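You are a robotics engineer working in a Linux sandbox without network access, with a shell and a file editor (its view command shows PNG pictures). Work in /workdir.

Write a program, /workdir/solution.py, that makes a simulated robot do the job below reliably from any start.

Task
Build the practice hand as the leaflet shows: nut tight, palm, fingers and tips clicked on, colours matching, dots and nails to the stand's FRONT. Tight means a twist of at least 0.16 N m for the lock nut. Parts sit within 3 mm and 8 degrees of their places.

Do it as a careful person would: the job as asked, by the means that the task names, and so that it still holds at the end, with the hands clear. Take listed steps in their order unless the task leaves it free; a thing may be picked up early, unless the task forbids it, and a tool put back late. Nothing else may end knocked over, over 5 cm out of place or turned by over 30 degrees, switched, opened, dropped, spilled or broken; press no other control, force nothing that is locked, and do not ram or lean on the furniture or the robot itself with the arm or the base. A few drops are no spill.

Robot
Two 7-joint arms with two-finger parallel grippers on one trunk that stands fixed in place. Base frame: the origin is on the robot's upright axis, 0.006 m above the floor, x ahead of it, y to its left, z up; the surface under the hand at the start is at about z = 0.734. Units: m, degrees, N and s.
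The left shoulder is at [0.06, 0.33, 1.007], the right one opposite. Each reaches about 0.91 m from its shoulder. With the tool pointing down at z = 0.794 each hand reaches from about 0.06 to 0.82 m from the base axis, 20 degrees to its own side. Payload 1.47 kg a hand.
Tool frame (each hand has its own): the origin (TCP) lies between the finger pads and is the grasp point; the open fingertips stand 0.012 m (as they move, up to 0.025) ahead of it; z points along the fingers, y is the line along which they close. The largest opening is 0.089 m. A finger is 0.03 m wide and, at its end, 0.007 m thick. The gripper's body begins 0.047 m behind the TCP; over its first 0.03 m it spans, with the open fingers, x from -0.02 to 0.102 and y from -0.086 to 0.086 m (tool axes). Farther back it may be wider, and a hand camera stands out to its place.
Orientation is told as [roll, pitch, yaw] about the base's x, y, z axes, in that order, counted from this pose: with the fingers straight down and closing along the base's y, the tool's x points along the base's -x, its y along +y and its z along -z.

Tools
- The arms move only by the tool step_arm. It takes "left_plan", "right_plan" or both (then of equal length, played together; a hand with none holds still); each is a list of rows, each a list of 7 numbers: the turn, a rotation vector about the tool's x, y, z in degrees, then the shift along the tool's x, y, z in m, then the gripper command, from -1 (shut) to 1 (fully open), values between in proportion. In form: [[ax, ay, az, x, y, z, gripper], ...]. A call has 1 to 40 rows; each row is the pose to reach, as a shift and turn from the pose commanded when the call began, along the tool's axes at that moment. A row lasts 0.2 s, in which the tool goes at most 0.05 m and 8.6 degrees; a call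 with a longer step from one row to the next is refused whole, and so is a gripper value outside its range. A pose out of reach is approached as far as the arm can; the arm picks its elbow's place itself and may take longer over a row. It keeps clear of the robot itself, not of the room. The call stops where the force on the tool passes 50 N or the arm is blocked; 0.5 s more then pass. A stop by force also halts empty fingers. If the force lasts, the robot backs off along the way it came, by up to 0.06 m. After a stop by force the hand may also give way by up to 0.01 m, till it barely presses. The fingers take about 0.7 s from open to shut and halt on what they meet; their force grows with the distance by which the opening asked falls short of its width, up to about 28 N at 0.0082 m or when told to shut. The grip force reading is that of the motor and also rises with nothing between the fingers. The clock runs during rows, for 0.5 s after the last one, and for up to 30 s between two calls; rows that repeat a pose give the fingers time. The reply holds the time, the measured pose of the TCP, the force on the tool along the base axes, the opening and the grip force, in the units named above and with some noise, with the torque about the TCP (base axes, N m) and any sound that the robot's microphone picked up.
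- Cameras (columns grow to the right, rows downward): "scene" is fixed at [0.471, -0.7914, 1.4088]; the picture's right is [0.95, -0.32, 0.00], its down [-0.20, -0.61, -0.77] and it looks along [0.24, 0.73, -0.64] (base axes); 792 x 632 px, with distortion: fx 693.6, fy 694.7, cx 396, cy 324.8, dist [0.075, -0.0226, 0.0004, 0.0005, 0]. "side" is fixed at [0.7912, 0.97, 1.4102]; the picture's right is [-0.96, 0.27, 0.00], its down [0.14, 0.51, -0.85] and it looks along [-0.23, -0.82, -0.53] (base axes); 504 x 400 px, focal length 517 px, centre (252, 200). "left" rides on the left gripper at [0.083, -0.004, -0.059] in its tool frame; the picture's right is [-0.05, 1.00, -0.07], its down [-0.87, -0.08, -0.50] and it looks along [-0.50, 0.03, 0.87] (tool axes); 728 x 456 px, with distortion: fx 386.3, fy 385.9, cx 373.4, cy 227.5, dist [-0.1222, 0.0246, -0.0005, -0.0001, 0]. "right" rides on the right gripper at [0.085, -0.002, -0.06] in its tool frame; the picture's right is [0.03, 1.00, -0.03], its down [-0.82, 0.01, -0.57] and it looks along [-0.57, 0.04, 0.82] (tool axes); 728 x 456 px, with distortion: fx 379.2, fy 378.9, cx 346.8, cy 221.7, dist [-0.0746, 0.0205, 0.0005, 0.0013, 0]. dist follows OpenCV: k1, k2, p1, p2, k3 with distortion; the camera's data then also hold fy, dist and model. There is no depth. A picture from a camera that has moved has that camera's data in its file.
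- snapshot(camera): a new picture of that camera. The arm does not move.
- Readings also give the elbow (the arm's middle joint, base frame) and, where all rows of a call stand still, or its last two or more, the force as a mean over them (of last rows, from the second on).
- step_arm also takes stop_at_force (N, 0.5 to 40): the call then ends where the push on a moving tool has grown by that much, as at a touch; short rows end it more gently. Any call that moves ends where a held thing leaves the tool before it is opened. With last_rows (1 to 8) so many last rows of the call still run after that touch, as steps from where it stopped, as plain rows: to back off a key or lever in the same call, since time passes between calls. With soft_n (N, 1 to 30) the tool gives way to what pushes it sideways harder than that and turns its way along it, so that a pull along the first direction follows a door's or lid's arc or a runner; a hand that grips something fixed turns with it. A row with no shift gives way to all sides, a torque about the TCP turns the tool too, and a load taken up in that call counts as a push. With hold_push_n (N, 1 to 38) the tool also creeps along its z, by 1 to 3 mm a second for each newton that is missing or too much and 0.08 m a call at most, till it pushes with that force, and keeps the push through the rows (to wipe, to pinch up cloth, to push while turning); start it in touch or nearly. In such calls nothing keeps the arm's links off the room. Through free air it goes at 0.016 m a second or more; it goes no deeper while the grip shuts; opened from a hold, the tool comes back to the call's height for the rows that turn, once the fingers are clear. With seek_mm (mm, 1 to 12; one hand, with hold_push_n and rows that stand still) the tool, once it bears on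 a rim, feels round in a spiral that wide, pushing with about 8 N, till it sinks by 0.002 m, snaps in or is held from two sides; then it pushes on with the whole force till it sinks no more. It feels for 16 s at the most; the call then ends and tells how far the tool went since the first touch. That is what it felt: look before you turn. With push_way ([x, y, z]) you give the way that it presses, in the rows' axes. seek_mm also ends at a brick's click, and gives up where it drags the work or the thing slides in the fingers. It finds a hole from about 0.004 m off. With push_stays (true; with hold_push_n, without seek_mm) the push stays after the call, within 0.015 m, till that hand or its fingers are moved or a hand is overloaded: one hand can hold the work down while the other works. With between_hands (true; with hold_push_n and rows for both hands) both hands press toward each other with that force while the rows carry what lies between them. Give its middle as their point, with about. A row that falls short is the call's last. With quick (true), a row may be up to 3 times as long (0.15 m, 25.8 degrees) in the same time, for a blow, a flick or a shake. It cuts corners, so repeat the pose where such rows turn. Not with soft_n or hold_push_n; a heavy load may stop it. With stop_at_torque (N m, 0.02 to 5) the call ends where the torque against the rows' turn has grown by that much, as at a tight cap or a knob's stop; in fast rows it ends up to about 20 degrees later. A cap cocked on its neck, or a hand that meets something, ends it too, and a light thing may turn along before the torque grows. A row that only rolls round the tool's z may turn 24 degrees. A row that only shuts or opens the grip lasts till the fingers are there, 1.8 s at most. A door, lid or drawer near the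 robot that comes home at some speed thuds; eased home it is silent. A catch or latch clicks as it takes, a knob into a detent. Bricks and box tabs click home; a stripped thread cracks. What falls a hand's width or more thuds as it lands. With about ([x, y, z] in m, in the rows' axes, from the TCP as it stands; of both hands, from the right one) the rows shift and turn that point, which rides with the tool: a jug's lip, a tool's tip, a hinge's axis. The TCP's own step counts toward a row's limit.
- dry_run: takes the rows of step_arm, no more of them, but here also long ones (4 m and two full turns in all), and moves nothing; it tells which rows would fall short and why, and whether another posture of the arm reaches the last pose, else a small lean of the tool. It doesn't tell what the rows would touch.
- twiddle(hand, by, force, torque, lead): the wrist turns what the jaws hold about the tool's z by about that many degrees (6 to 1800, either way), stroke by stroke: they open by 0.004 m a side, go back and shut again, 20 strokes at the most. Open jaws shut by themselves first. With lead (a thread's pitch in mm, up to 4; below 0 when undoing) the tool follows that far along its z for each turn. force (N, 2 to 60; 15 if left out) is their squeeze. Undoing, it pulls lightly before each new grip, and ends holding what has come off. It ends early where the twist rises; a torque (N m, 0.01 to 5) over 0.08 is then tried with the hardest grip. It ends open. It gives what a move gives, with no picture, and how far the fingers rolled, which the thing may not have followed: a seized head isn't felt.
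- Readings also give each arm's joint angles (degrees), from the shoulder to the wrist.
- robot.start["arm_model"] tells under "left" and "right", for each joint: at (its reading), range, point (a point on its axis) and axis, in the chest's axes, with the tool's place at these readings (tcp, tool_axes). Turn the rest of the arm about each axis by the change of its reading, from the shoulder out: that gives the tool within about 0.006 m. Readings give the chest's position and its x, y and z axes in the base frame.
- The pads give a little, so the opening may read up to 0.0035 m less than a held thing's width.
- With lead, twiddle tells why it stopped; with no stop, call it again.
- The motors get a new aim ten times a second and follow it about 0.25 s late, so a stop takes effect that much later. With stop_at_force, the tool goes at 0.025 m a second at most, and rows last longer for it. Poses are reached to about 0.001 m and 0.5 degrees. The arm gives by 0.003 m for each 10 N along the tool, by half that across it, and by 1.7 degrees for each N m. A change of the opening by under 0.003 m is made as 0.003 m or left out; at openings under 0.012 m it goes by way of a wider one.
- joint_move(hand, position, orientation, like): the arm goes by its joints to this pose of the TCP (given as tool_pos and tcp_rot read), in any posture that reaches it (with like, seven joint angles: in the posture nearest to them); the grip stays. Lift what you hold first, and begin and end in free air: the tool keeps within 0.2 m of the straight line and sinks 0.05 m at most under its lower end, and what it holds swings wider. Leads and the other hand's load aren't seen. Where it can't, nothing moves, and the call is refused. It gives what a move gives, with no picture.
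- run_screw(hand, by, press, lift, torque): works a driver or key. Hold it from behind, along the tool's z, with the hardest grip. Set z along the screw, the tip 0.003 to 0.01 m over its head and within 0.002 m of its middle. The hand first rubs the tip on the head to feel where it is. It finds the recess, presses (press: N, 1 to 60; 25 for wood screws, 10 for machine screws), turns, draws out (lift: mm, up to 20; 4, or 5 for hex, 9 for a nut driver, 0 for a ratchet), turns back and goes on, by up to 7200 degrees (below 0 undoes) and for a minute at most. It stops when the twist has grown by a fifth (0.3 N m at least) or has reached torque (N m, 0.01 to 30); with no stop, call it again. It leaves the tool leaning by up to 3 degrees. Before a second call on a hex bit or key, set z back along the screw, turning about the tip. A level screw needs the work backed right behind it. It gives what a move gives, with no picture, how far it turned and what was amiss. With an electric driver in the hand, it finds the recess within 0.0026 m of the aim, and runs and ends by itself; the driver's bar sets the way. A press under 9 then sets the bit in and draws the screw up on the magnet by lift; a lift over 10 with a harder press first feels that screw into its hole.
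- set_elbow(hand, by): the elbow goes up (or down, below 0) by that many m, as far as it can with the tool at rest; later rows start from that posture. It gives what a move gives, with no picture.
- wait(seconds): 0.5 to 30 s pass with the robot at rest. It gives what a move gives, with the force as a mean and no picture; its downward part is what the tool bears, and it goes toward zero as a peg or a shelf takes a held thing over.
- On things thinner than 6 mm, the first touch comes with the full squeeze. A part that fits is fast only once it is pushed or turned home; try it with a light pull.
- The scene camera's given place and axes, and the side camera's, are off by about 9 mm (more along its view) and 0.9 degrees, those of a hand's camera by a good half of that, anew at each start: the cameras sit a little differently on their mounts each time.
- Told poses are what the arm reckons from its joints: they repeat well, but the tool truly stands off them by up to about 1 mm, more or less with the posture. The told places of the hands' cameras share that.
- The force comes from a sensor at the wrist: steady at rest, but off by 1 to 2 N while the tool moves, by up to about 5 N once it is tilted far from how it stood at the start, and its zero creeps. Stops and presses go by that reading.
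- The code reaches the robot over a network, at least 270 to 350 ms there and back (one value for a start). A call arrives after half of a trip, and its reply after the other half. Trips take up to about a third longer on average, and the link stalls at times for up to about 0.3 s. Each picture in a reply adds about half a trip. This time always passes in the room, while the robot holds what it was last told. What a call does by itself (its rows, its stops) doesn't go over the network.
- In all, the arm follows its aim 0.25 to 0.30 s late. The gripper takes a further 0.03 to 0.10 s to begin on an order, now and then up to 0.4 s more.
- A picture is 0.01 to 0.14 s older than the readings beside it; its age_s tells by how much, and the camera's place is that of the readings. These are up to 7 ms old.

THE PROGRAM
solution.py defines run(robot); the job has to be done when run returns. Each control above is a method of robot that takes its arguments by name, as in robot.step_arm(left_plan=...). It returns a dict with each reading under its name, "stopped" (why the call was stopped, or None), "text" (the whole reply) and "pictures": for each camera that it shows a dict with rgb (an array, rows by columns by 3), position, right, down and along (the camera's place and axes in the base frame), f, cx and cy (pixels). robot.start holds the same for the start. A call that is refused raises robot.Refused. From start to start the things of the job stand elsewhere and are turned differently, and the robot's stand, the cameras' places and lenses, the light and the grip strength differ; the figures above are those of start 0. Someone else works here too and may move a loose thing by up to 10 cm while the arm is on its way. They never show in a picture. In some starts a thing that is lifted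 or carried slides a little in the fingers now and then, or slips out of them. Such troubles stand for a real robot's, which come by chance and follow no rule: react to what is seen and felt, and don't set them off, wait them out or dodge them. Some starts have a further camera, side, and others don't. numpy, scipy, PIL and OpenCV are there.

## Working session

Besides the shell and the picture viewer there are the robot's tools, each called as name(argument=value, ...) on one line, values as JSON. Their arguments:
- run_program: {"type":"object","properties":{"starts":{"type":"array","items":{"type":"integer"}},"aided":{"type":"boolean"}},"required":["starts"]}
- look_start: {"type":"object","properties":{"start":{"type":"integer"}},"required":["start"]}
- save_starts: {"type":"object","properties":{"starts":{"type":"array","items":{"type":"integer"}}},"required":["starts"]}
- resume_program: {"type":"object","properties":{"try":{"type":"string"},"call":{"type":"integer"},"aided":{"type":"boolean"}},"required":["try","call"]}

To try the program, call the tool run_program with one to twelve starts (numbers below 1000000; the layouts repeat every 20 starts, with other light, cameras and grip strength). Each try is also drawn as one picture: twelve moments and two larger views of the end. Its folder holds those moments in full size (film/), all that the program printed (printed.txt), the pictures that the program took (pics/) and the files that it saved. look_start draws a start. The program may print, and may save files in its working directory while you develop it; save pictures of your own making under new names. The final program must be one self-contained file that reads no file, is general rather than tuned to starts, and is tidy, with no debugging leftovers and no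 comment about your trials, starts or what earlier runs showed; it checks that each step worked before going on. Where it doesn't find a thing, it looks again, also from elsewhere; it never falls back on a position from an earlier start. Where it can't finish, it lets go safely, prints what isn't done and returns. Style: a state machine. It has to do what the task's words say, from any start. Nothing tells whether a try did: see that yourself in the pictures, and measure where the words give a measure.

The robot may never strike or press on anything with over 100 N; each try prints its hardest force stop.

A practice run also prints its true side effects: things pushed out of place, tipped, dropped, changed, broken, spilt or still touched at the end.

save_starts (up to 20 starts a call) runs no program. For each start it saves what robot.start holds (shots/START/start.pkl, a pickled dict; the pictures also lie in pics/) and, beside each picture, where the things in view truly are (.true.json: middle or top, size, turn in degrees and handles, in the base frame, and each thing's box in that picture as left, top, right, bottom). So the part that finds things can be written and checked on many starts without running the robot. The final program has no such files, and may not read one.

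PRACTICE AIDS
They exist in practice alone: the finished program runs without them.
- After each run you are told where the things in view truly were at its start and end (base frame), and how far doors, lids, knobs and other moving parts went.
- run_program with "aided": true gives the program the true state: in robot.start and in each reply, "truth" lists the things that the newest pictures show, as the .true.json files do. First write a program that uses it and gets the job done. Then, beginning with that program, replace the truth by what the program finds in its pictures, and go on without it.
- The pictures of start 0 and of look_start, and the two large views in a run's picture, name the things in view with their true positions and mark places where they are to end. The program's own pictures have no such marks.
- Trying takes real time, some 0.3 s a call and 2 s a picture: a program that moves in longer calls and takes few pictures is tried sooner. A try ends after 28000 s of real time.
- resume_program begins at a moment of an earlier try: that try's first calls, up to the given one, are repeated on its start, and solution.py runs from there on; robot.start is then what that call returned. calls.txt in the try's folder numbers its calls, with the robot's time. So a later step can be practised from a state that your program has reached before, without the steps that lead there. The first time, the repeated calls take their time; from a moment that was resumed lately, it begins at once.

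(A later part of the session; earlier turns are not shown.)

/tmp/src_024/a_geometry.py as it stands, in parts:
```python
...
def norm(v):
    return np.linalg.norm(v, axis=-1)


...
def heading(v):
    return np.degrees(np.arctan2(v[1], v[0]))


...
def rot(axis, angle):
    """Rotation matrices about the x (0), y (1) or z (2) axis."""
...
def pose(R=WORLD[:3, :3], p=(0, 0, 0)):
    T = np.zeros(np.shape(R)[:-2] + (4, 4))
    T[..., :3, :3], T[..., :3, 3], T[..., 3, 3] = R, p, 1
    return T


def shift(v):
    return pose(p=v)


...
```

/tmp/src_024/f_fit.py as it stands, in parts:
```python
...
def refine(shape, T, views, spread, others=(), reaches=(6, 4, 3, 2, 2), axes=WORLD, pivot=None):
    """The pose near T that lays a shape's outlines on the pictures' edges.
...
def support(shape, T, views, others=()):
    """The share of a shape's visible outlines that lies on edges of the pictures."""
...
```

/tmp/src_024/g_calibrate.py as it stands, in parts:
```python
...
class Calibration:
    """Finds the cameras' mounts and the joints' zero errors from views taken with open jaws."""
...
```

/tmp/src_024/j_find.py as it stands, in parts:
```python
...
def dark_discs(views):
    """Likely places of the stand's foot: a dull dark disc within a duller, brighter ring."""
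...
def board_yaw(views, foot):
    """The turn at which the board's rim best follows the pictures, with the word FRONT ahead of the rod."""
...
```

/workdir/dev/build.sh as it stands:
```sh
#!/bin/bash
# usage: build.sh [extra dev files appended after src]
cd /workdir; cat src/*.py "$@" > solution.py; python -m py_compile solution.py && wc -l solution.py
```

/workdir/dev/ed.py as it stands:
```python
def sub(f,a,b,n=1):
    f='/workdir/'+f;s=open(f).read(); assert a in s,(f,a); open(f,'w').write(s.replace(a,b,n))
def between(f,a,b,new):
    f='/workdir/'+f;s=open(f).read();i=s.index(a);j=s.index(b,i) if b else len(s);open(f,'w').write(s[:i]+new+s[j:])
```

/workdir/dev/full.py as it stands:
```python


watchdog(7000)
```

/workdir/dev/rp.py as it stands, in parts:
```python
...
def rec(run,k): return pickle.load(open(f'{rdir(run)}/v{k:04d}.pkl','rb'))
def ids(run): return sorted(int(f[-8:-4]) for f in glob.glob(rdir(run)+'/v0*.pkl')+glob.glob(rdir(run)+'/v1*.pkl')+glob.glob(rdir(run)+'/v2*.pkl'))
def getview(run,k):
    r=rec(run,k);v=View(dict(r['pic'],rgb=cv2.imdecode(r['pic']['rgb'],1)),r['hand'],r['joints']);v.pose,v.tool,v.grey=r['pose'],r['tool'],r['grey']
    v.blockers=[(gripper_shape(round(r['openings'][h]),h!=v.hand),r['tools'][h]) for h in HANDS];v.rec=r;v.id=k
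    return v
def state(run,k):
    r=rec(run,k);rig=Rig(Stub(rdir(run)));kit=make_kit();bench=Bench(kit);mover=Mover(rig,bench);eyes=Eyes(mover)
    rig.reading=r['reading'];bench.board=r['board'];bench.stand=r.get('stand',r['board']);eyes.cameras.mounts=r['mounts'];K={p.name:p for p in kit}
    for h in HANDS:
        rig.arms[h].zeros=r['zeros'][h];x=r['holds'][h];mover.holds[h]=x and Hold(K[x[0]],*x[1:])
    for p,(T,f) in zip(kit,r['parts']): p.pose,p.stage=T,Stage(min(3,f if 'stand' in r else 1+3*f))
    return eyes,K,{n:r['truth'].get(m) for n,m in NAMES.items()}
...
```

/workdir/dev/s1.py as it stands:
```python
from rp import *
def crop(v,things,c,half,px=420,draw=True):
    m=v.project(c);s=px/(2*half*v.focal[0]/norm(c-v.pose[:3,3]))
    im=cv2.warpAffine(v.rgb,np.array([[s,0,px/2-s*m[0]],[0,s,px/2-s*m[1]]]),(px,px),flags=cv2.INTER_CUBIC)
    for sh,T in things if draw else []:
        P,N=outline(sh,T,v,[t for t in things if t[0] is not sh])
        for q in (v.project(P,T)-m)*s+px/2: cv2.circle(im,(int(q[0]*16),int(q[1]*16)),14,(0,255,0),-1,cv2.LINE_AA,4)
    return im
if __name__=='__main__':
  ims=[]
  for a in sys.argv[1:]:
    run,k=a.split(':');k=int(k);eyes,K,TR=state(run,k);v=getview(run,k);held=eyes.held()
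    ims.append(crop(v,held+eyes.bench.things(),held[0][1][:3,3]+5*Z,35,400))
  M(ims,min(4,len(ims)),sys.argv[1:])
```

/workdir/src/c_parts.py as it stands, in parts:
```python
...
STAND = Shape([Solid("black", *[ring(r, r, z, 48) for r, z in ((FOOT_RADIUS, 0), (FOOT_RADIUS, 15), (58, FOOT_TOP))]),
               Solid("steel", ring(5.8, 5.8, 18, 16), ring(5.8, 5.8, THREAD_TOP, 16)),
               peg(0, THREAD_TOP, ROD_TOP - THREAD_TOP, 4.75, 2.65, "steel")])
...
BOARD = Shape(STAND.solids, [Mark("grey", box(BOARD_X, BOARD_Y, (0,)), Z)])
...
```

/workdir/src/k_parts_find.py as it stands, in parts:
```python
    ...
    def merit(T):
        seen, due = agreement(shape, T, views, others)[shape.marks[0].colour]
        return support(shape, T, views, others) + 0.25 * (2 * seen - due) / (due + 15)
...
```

```bash
cd /workdir/dev && ./L.sh 27_205 | cut -c1-140; for r in 205 212 204; do echo == $r; ./L.sh 24_$r | grep '!!' | cut -c1-130 | head -8; done; cat ../src/j_find.py
```

```text
 840 t1597 wait r [460. -396. 1097.] F [-1.2 0.7 -0.5] Tz-0.07 w54.1 {seconds: 1} 
840 841 REFUSED joint_move was refused: it found no way there; nothing moved ([39.0, 23.0, -6.0, 128.0, 79.0, -34.0, -34.0], [18.0, -9.0, 3.
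 842 t1599 joint l [621.4 206.4 948.5] F [0.9 -0.1 0.2] Tz0.03 w16.3 
 843 t1600 joint l [632.2 201.8 1033.1] F [0.7 0.3 0.4] Tz-0.03 w16.3 
 844 t1602 joint l [624.9 204.5 1122.4] F [1.2 -0.2 0.2] Tz0.00 w16.3 
== 205
470 !! put_on [thumbF] n470: the thumbF slipped out of the jaws
537 !! set_down [thumbF] n537: the thumbF slipped out of the jaws
840 !! put_on [ringF] n841: joint_move was refused: it found no way there; nothing moved
1015 !! pick [thumbT] n1015: no free way for the right arm
1242 !! check [thumbT] n1242: the thumbT is not on its seat
== 212
70 !! survey [collar] n70: the board is not to be seen
618 !! pick [middleF] n618: the middleF is no longer where it was
1404 !! put_on [ringT] n1405: joint_move was refused: it found no way there; nothing moved
== 204
188 !! locate [nut] n188: the nut is not where it seemed to be
515 !! put_on [thumbF] n515: the part has turned in the jaws
# ---------------------------------------------------------------- finding the stand

YAWS = np.arange(-180, 180, 0.5)


def grid(xs, ys, z=0.0):
    return np.stack(np.meshgrid(xs, ys, [z]), -1)[:, :, 0].astype(float)


def colours_at(view, points):
    """The colours that a view has at points, and which of them it really shows."""
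    pixels = view.project(points)
    at = np.clip(pixels, 0, view.size - 1).astype(int)
    return view.sample(pixels), view.inside(pixels) & view.free[at[..., 1], at[..., 0]]


def dark_discs(views):
    """Likely places of the stand's foot: a dull dark disc within a duller, brighter ring."""
    radius = norm(grid(*[np.arange(-100, 101, 5)] * 2))
    masks = [m.astype(np.float32) / m.sum() for m in ((radius > 30) & (radius < 57), (radius > 68) & (radius < 95))]
    places = np.array([grid(np.arange(350, 1050, 5), np.arange(-600, 700, 5), z) for z in range(730, 795, 8)])
    total, count = np.zeros(places.shape[:3]), np.full(places.shape[:3], 2.0)
    for view, (k, level) in itertools.product(views, enumerate(places)):
        colours, shown = colours_at(view, level)
        light = np.log(colours + 0.05)
        disc, around = (cv2.filter2D(np.dstack([value * shown, shown]), -1, mask)
                        for value, mask in zip((light.max(-1), np.minimum(light.min(-1), 0.2)), masks))
        weight = np.minimum(disc[..., 1], around[..., 1]) > 0.7
        total[k] += weight * (around[..., 0] / (around[..., 1] + 1e-3) - disc[..., 0] / (disc[..., 1] + 1e-3))
        count[k] += weight
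    merit = total / count
    peaks = merit == ndimage.maximum_filter(merit, (19, 21, 21))
    return places[peaks][np.argsort(-merit[peaks])[:4]] - 9 * Z


def lettering(views, foot):
    """For each of the YAWS of the stand, how much the views show of the word FRONT where it would then be."""
    word = np.zeros(len(YAWS))
    for view in views:
        colours, shown = colours_at(view, foot + box(range(-18, 19), (-48, -45, -42), (FOOT_TOP,)) @ rot(2, -YAWS))
        word += abs(np.diff(colours[..., 1].reshape(len(YAWS), -1, 3), axis=1)).mean((1, 2)) * shown.all(1)
    return word


def facing(views, built, stand, others=()):
    """The stand's pose, turned to where the views show the word FRONT, if it can be read in them."""
    ink = cv2.putText(np.zeros((80, 220), np.uint8), "FRONT", (10, 60), cv2.FONT_HERSHEY_SIMPLEX, 2, 255, 7)
    x, y, width, height = cv2.boundingRect(ink)
    ink = np.pad(cv2.resize(ink[y:y + height, x:x + width], (40, 9), interpolation=cv2.INTER_AREA), 2).ravel()
    word = grid(np.arange(-21.5, 22), np.arange(-37, -50, -1), FOOT_TOP).reshape(-1, 3)
    merit = np.zeros(len(YAWS))
    for view in views:
        foot = refine(built, stand, [view], (0, 0, 0, 3, 3, 0), others, (8, 5, 3, 2))[:3, 3]
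        colours, shown = colours_at(view, foot + word @ rot(2, -YAWS))
        light = colours[..., 1] - colours[..., 1].mean(1, keepdims=True)
        merit += np.maximum(unit(light) @ unit(ink - ink.mean()) - 0.55, 0) * shown.all(1)
    return pose(rot(2, YAWS[merit.argmax()]), stand[:3, 3]) if merit.any() else stand


def board_yaw(views, foot):
    """The turn at which the board's rim best follows the pictures, with the word FRONT ahead of the rod."""
    xs, ys = np.arange(-360, 361, 30), np.arange(-110, 131, 30)
    rim = np.array([np.r_[box(xs, np.add(BOARD_Y, (-d, d)), (0,)), box(np.add(BOARD_X, (-d, d)), ys, (0,))] for d in (-9, 9)])
    merit, word = np.zeros(len(YAWS)), lettering(views, foot)
    for view in views:
        colours, shown = colours_at(view, foot + np.einsum("aij,bkj->abki", rot(2, YAWS), rim))
        merit += (np.minimum(norm((colours[:, 0] - colours[:, 1]) @ CONTRAST), 0.3) * shown.all(1)).sum(1)
    return YAWS[np.argmax(merit * (word >= np.roll(word, len(YAWS) // 2)))]


def find_board(views):
    """The pose of the board, with its origin under the stand's rod, or None."""
    for foot in dark_discs(views):
        T = refine(STAND, shift(foot), views, (0, 0, 0, 9, 9, 9), reaches=(12, 8, 5))
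        T = pose(rot(2, board_yaw(views, T[:3, 3])), T[:3, 3])
        T = refine(BOARD, T, views, (0, 0, 2, 5, 5, 5), reaches=(8, 5, 3, 2, 2))
        if min(support(BOARD, T, views), support(STAND, T, views)) > 0.35:
            return T
    return None


def find_stand(views, built, last):
    """The pose of the stand, with what is built on it, after it has left its last pose; or None."""
    for foot in dark_discs(views):
        T = refine(STAND, pose(last[:3, :3], [*foot[:2], last[2, 3]]), views, (0, 0, 0, 9, 9, 0), reaches=(12, 8, 5, 3))
        T = facing(views, STAND, T)
        fits = [refine(built, T @ pose(rot(2, turned)), views, (0, 0, 3, 2, 2, 0), reaches=(6, 3, 2))
                for turned in ((0, -12, 12, -24, 24) if built.marks else (0,))]
        merit, T = max(((support(built, T, views), T) for T in fits), key=itemgetter(0))
        if merit > 0.3:
            return T
    return None
```

```bash
cd /workdir/dev && cat > f4.py <<'E'
from s1 import *
for run in sys.argv[1:]:
    ks=[k for k in ids(run) if rec(run,k)['board'] is None][:12] if 0 else ids(run)[:12]
    views=[getview(run,k) for k in ks];t=views[-1].rec['truth'].get('practice hand stand');print(run,t['centre'],t['yaw'])
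    for foot in dark_discs(views)[:2]:
        T = refine(STAND, shift(foot), views, (0, 0, 0, 9, 9, 9), reaches=(12, 8, 5));a=T[:3,3]
        T = pose(rot(2, board_yaw(views, T[:3, 3])), T[:3, 3]);y=heading(T[:3,0])
        T = refine(BOARD, T, views, (0, 0, 2, 5, 5, 5), reaches=(8, 5, 3, 2, 2))
        print('  ',foot,a,y,T[:3,3],round(heading(T[:3,0]),1),round(support(BOARD, T, views),2), round(support(STAND, T, views),2))
E
timeout 500 python f4.py 24_212 24_200 24_205 24_209 24_213 24_217; sed -n 1,94p ../src/f_fit.py | grep -n "def support" -A16
```

```text
24_212 [0.684, 0.079, 0.804] -84.0
   [350. 370. 737.] [343.17 364.9  747.9 ] -15.5 [344.01 362.2  750.52] -15.2 0.07 0.12
   [350. -55. 737.] [347.14 -63.01 729.3 ] 47.5 [347.67 -63.62 728.24] 47.6 0.07 0.1
24_200 [0.695, 0.015, 0.796] -94.0
   [695.  15. 721.] [695.56  14.65 737.03] -94.5 [695.81  15.39 736.19] -93.9 0.4 0.41
   [1045.  695.  777.] [1042.41  697.29  776.75] 31.5 [1040.46  698.    776.61] 32.1 0.08 0.09
24_205 [0.69, 0.13, 0.805] -85.0
   [350. 420. 737.] [345.9  407.04 750.84] 95.0 [344.19 403.98 744.8 ] 95.6 0.18 0.04
   [ 350. -350.  761.] [ 335.4  -344.62  751.28] -155.0 [ 336.76 -343.06  755.33] -155.3 0.09 0.21
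24_209 [0.703, 0.156, 0.803] -85.0
   [350. -20. 737.] [339.22 -31.87 720.88] -136.0 [339.91 -31.13 720.72] -136.1 0.07 0.12
   [350. 435. 721.] [343.78 443.31 727.7 ] -89.0 [340.01 444.5  727.99] -87.8 0.07 0.03
24_213 [0.683, 0.135, 0.8] -88.0
   [350. 505. 745.] [344.55 493.9  746.33] -90.0 [337.64 498.71 746.05] -88.8 0.12 0.11
   [685. 135. 737.] [681.46 136.42 753.34] -87.0 [681.13 136.66 752.42] -88.0 0.31 0.33
24_217 [0.701, 0.151, 0.799] -86.0
   [705. 160. 721.] [700.59 156.97 736.23] -85.5 [700.25 155.93 737.95] -85.4 0.32 0.32
   [ 350. -340.  769.] [ 328.86 -343.58  749.53] -154.5 [ 329.79 -343.64  749.52] -154.7 0.11 0.16
83:def support(shape, T, views, others=()):
84-    """The share of a shape's visible outlines that lies on edges of the pictures."""
85-    hits = [np.zeros(6)]
86-    for view in views:
87-        points, normals = outline(shape, T, view, others)
88-        if len(points):
89-            offset, clear = edges(view, view.project(points, T), normals, 4)
90-            slack = 0.7 + 0.4 * view.focal[0] / norm(T[:3, 3] - view.pose[:3, 3])
91-            hits.append(clear * np.exp(-0.5 * (offset / slack) ** 2))
92-    return np.concatenate(hits).mean()
93-
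94-
```

```bash
cd /workdir/dev && cat > f4.py <<'E'
from s1 import *
for run in sys.argv[1:]:
    ks=ids(run)[:12];eyes,K,TR=state(run,ks[-1])
    views=[getview(run,k) for k in ks];t=views[-1].rec['truth'].get('practice hand stand');c=np.array(t['centre'])*1e3
    Calibration(eyes.cameras,views);out=[]
    for i,foot in enumerate(dark_discs(views)):
        if norm(foot[:2]-c[:2])>30: out.append(f"({foot[0]:.0f},{foot[1]:.0f})");continue
        T = refine(STAND, shift(foot), views, (0, 0, 0, 9, 9, 9), reaches=(12, 8, 5));a=T[:3,3]
        T = pose(rot(2, board_yaw(views, T[:3, 3])), T[:3, 3]);y=heading(T[:3,0])
        T = refine(BOARD, T, views, (0, 0, 2, 5, 5, 5), reaches=(8, 5, 3, 2, 2))
        out.append(f"TRUE dyaw {heading(T[:3,0])-t['yaw']:.1f} {support(BOARD, T, views):.2f} {support(STAND, T, views):.2f}");break
    print(run,*out)
E
(timeout 560 python f4.py 24_212 24_200 24_205 24_209 24_213 24_217 24_202 24_203 24_204 24_210 24_211 24_214 > /tmp/a.txt &  timeout 560 python f4.py 23_206 23_208 23_215 23_219 22_101 22_104 22_106 22_107 22_115 22_116 22_118 22_119 > /tmp/b.txt; wait; cat /tmp/a.txt /tmp/b.txt)
```

```text
24_212 (350,370) (350,-55) (350,-370) (965,40)
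24_200 TRUE dyaw -0.0 0.66 0.69
24_205 (350,-345) (350,425) TRUE dyaw 0.5 0.61 0.67
24_209 TRUE dyaw 0.1 0.62 0.65
24_213 (350,525) TRUE dyaw 0.5 0.63 0.70
24_217 TRUE dyaw 0.2 0.67 0.71
24_202 TRUE dyaw 0.5 0.63 0.70
24_203 TRUE dyaw -0.1 0.60 0.60
24_204 TRUE dyaw 0.5 0.65 0.69
24_210 (350,-475) TRUE dyaw 0.1 0.65 0.67
24_211 (350,-475) (350,-320) TRUE dyaw -0.4 0.67 0.71
24_214 TRUE dyaw -0.2 0.62 0.51
23_206 (405,380) (350,-25) TRUE dyaw 0.4 0.63 0.60
23_208 (350,390) TRUE dyaw -0.3 0.67 0.70
23_215 (350,570) TRUE dyaw -0.2 0.60 0.56
23_219 TRUE dyaw 0.2 0.63 0.66
22_101 TRUE dyaw -0.1 0.61 0.63
22_104 (1045,-45) (350,45) TRUE dyaw 0.4 0.58 0.61
22_106 TRUE dyaw 0.5 0.70 0.70
22_107 TRUE dyaw 0.3 0.67 0.68
22_115 (350,70) TRUE dyaw -0.2 0.61 0.64
22_116 TRUE dyaw 0.2 0.61 0.66
22_118 TRUE dyaw -0.3 0.65 0.69
22_119 TRUE dyaw 0.3 0.62 0.61
```

```bash
cd /workdir/dev && python - <<'E'
from ed import *
sub('src/j_find.py','''    return places[peaks][np.argsort(-merit[peaks])[:4]] - 9 * Z''','''    peaks[:, [0, -1]] = peaks[:, :, [0, -1]] = False
    return places[peaks][np.argsort(-merit[peaks])[:8]] - 9 * Z''')
E
timeout 400 python f4.py 24_212 24_205 24_211 23_206 22_104
```

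```text
24_212 (965,40) TRUE dyaw 0.4 0.56 0.59
24_205 TRUE dyaw 0.5 0.61 0.67
24_211 TRUE dyaw -0.4 0.67 0.71
23_206 (405,380) TRUE dyaw 0.4 0.63 0.60
22_104 TRUE dyaw 0.4 0.58 0.61
```

```bash
cd /workdir && rm -rf /tmp/src_028 && cp -r src /tmp/src_028 && dev/build.sh dev/logger.py dev/full.py && df -h /workdir | tail -1
```

```text
2672 solution.py
/dev/vda        252G  9.9G   72G  13% /
```

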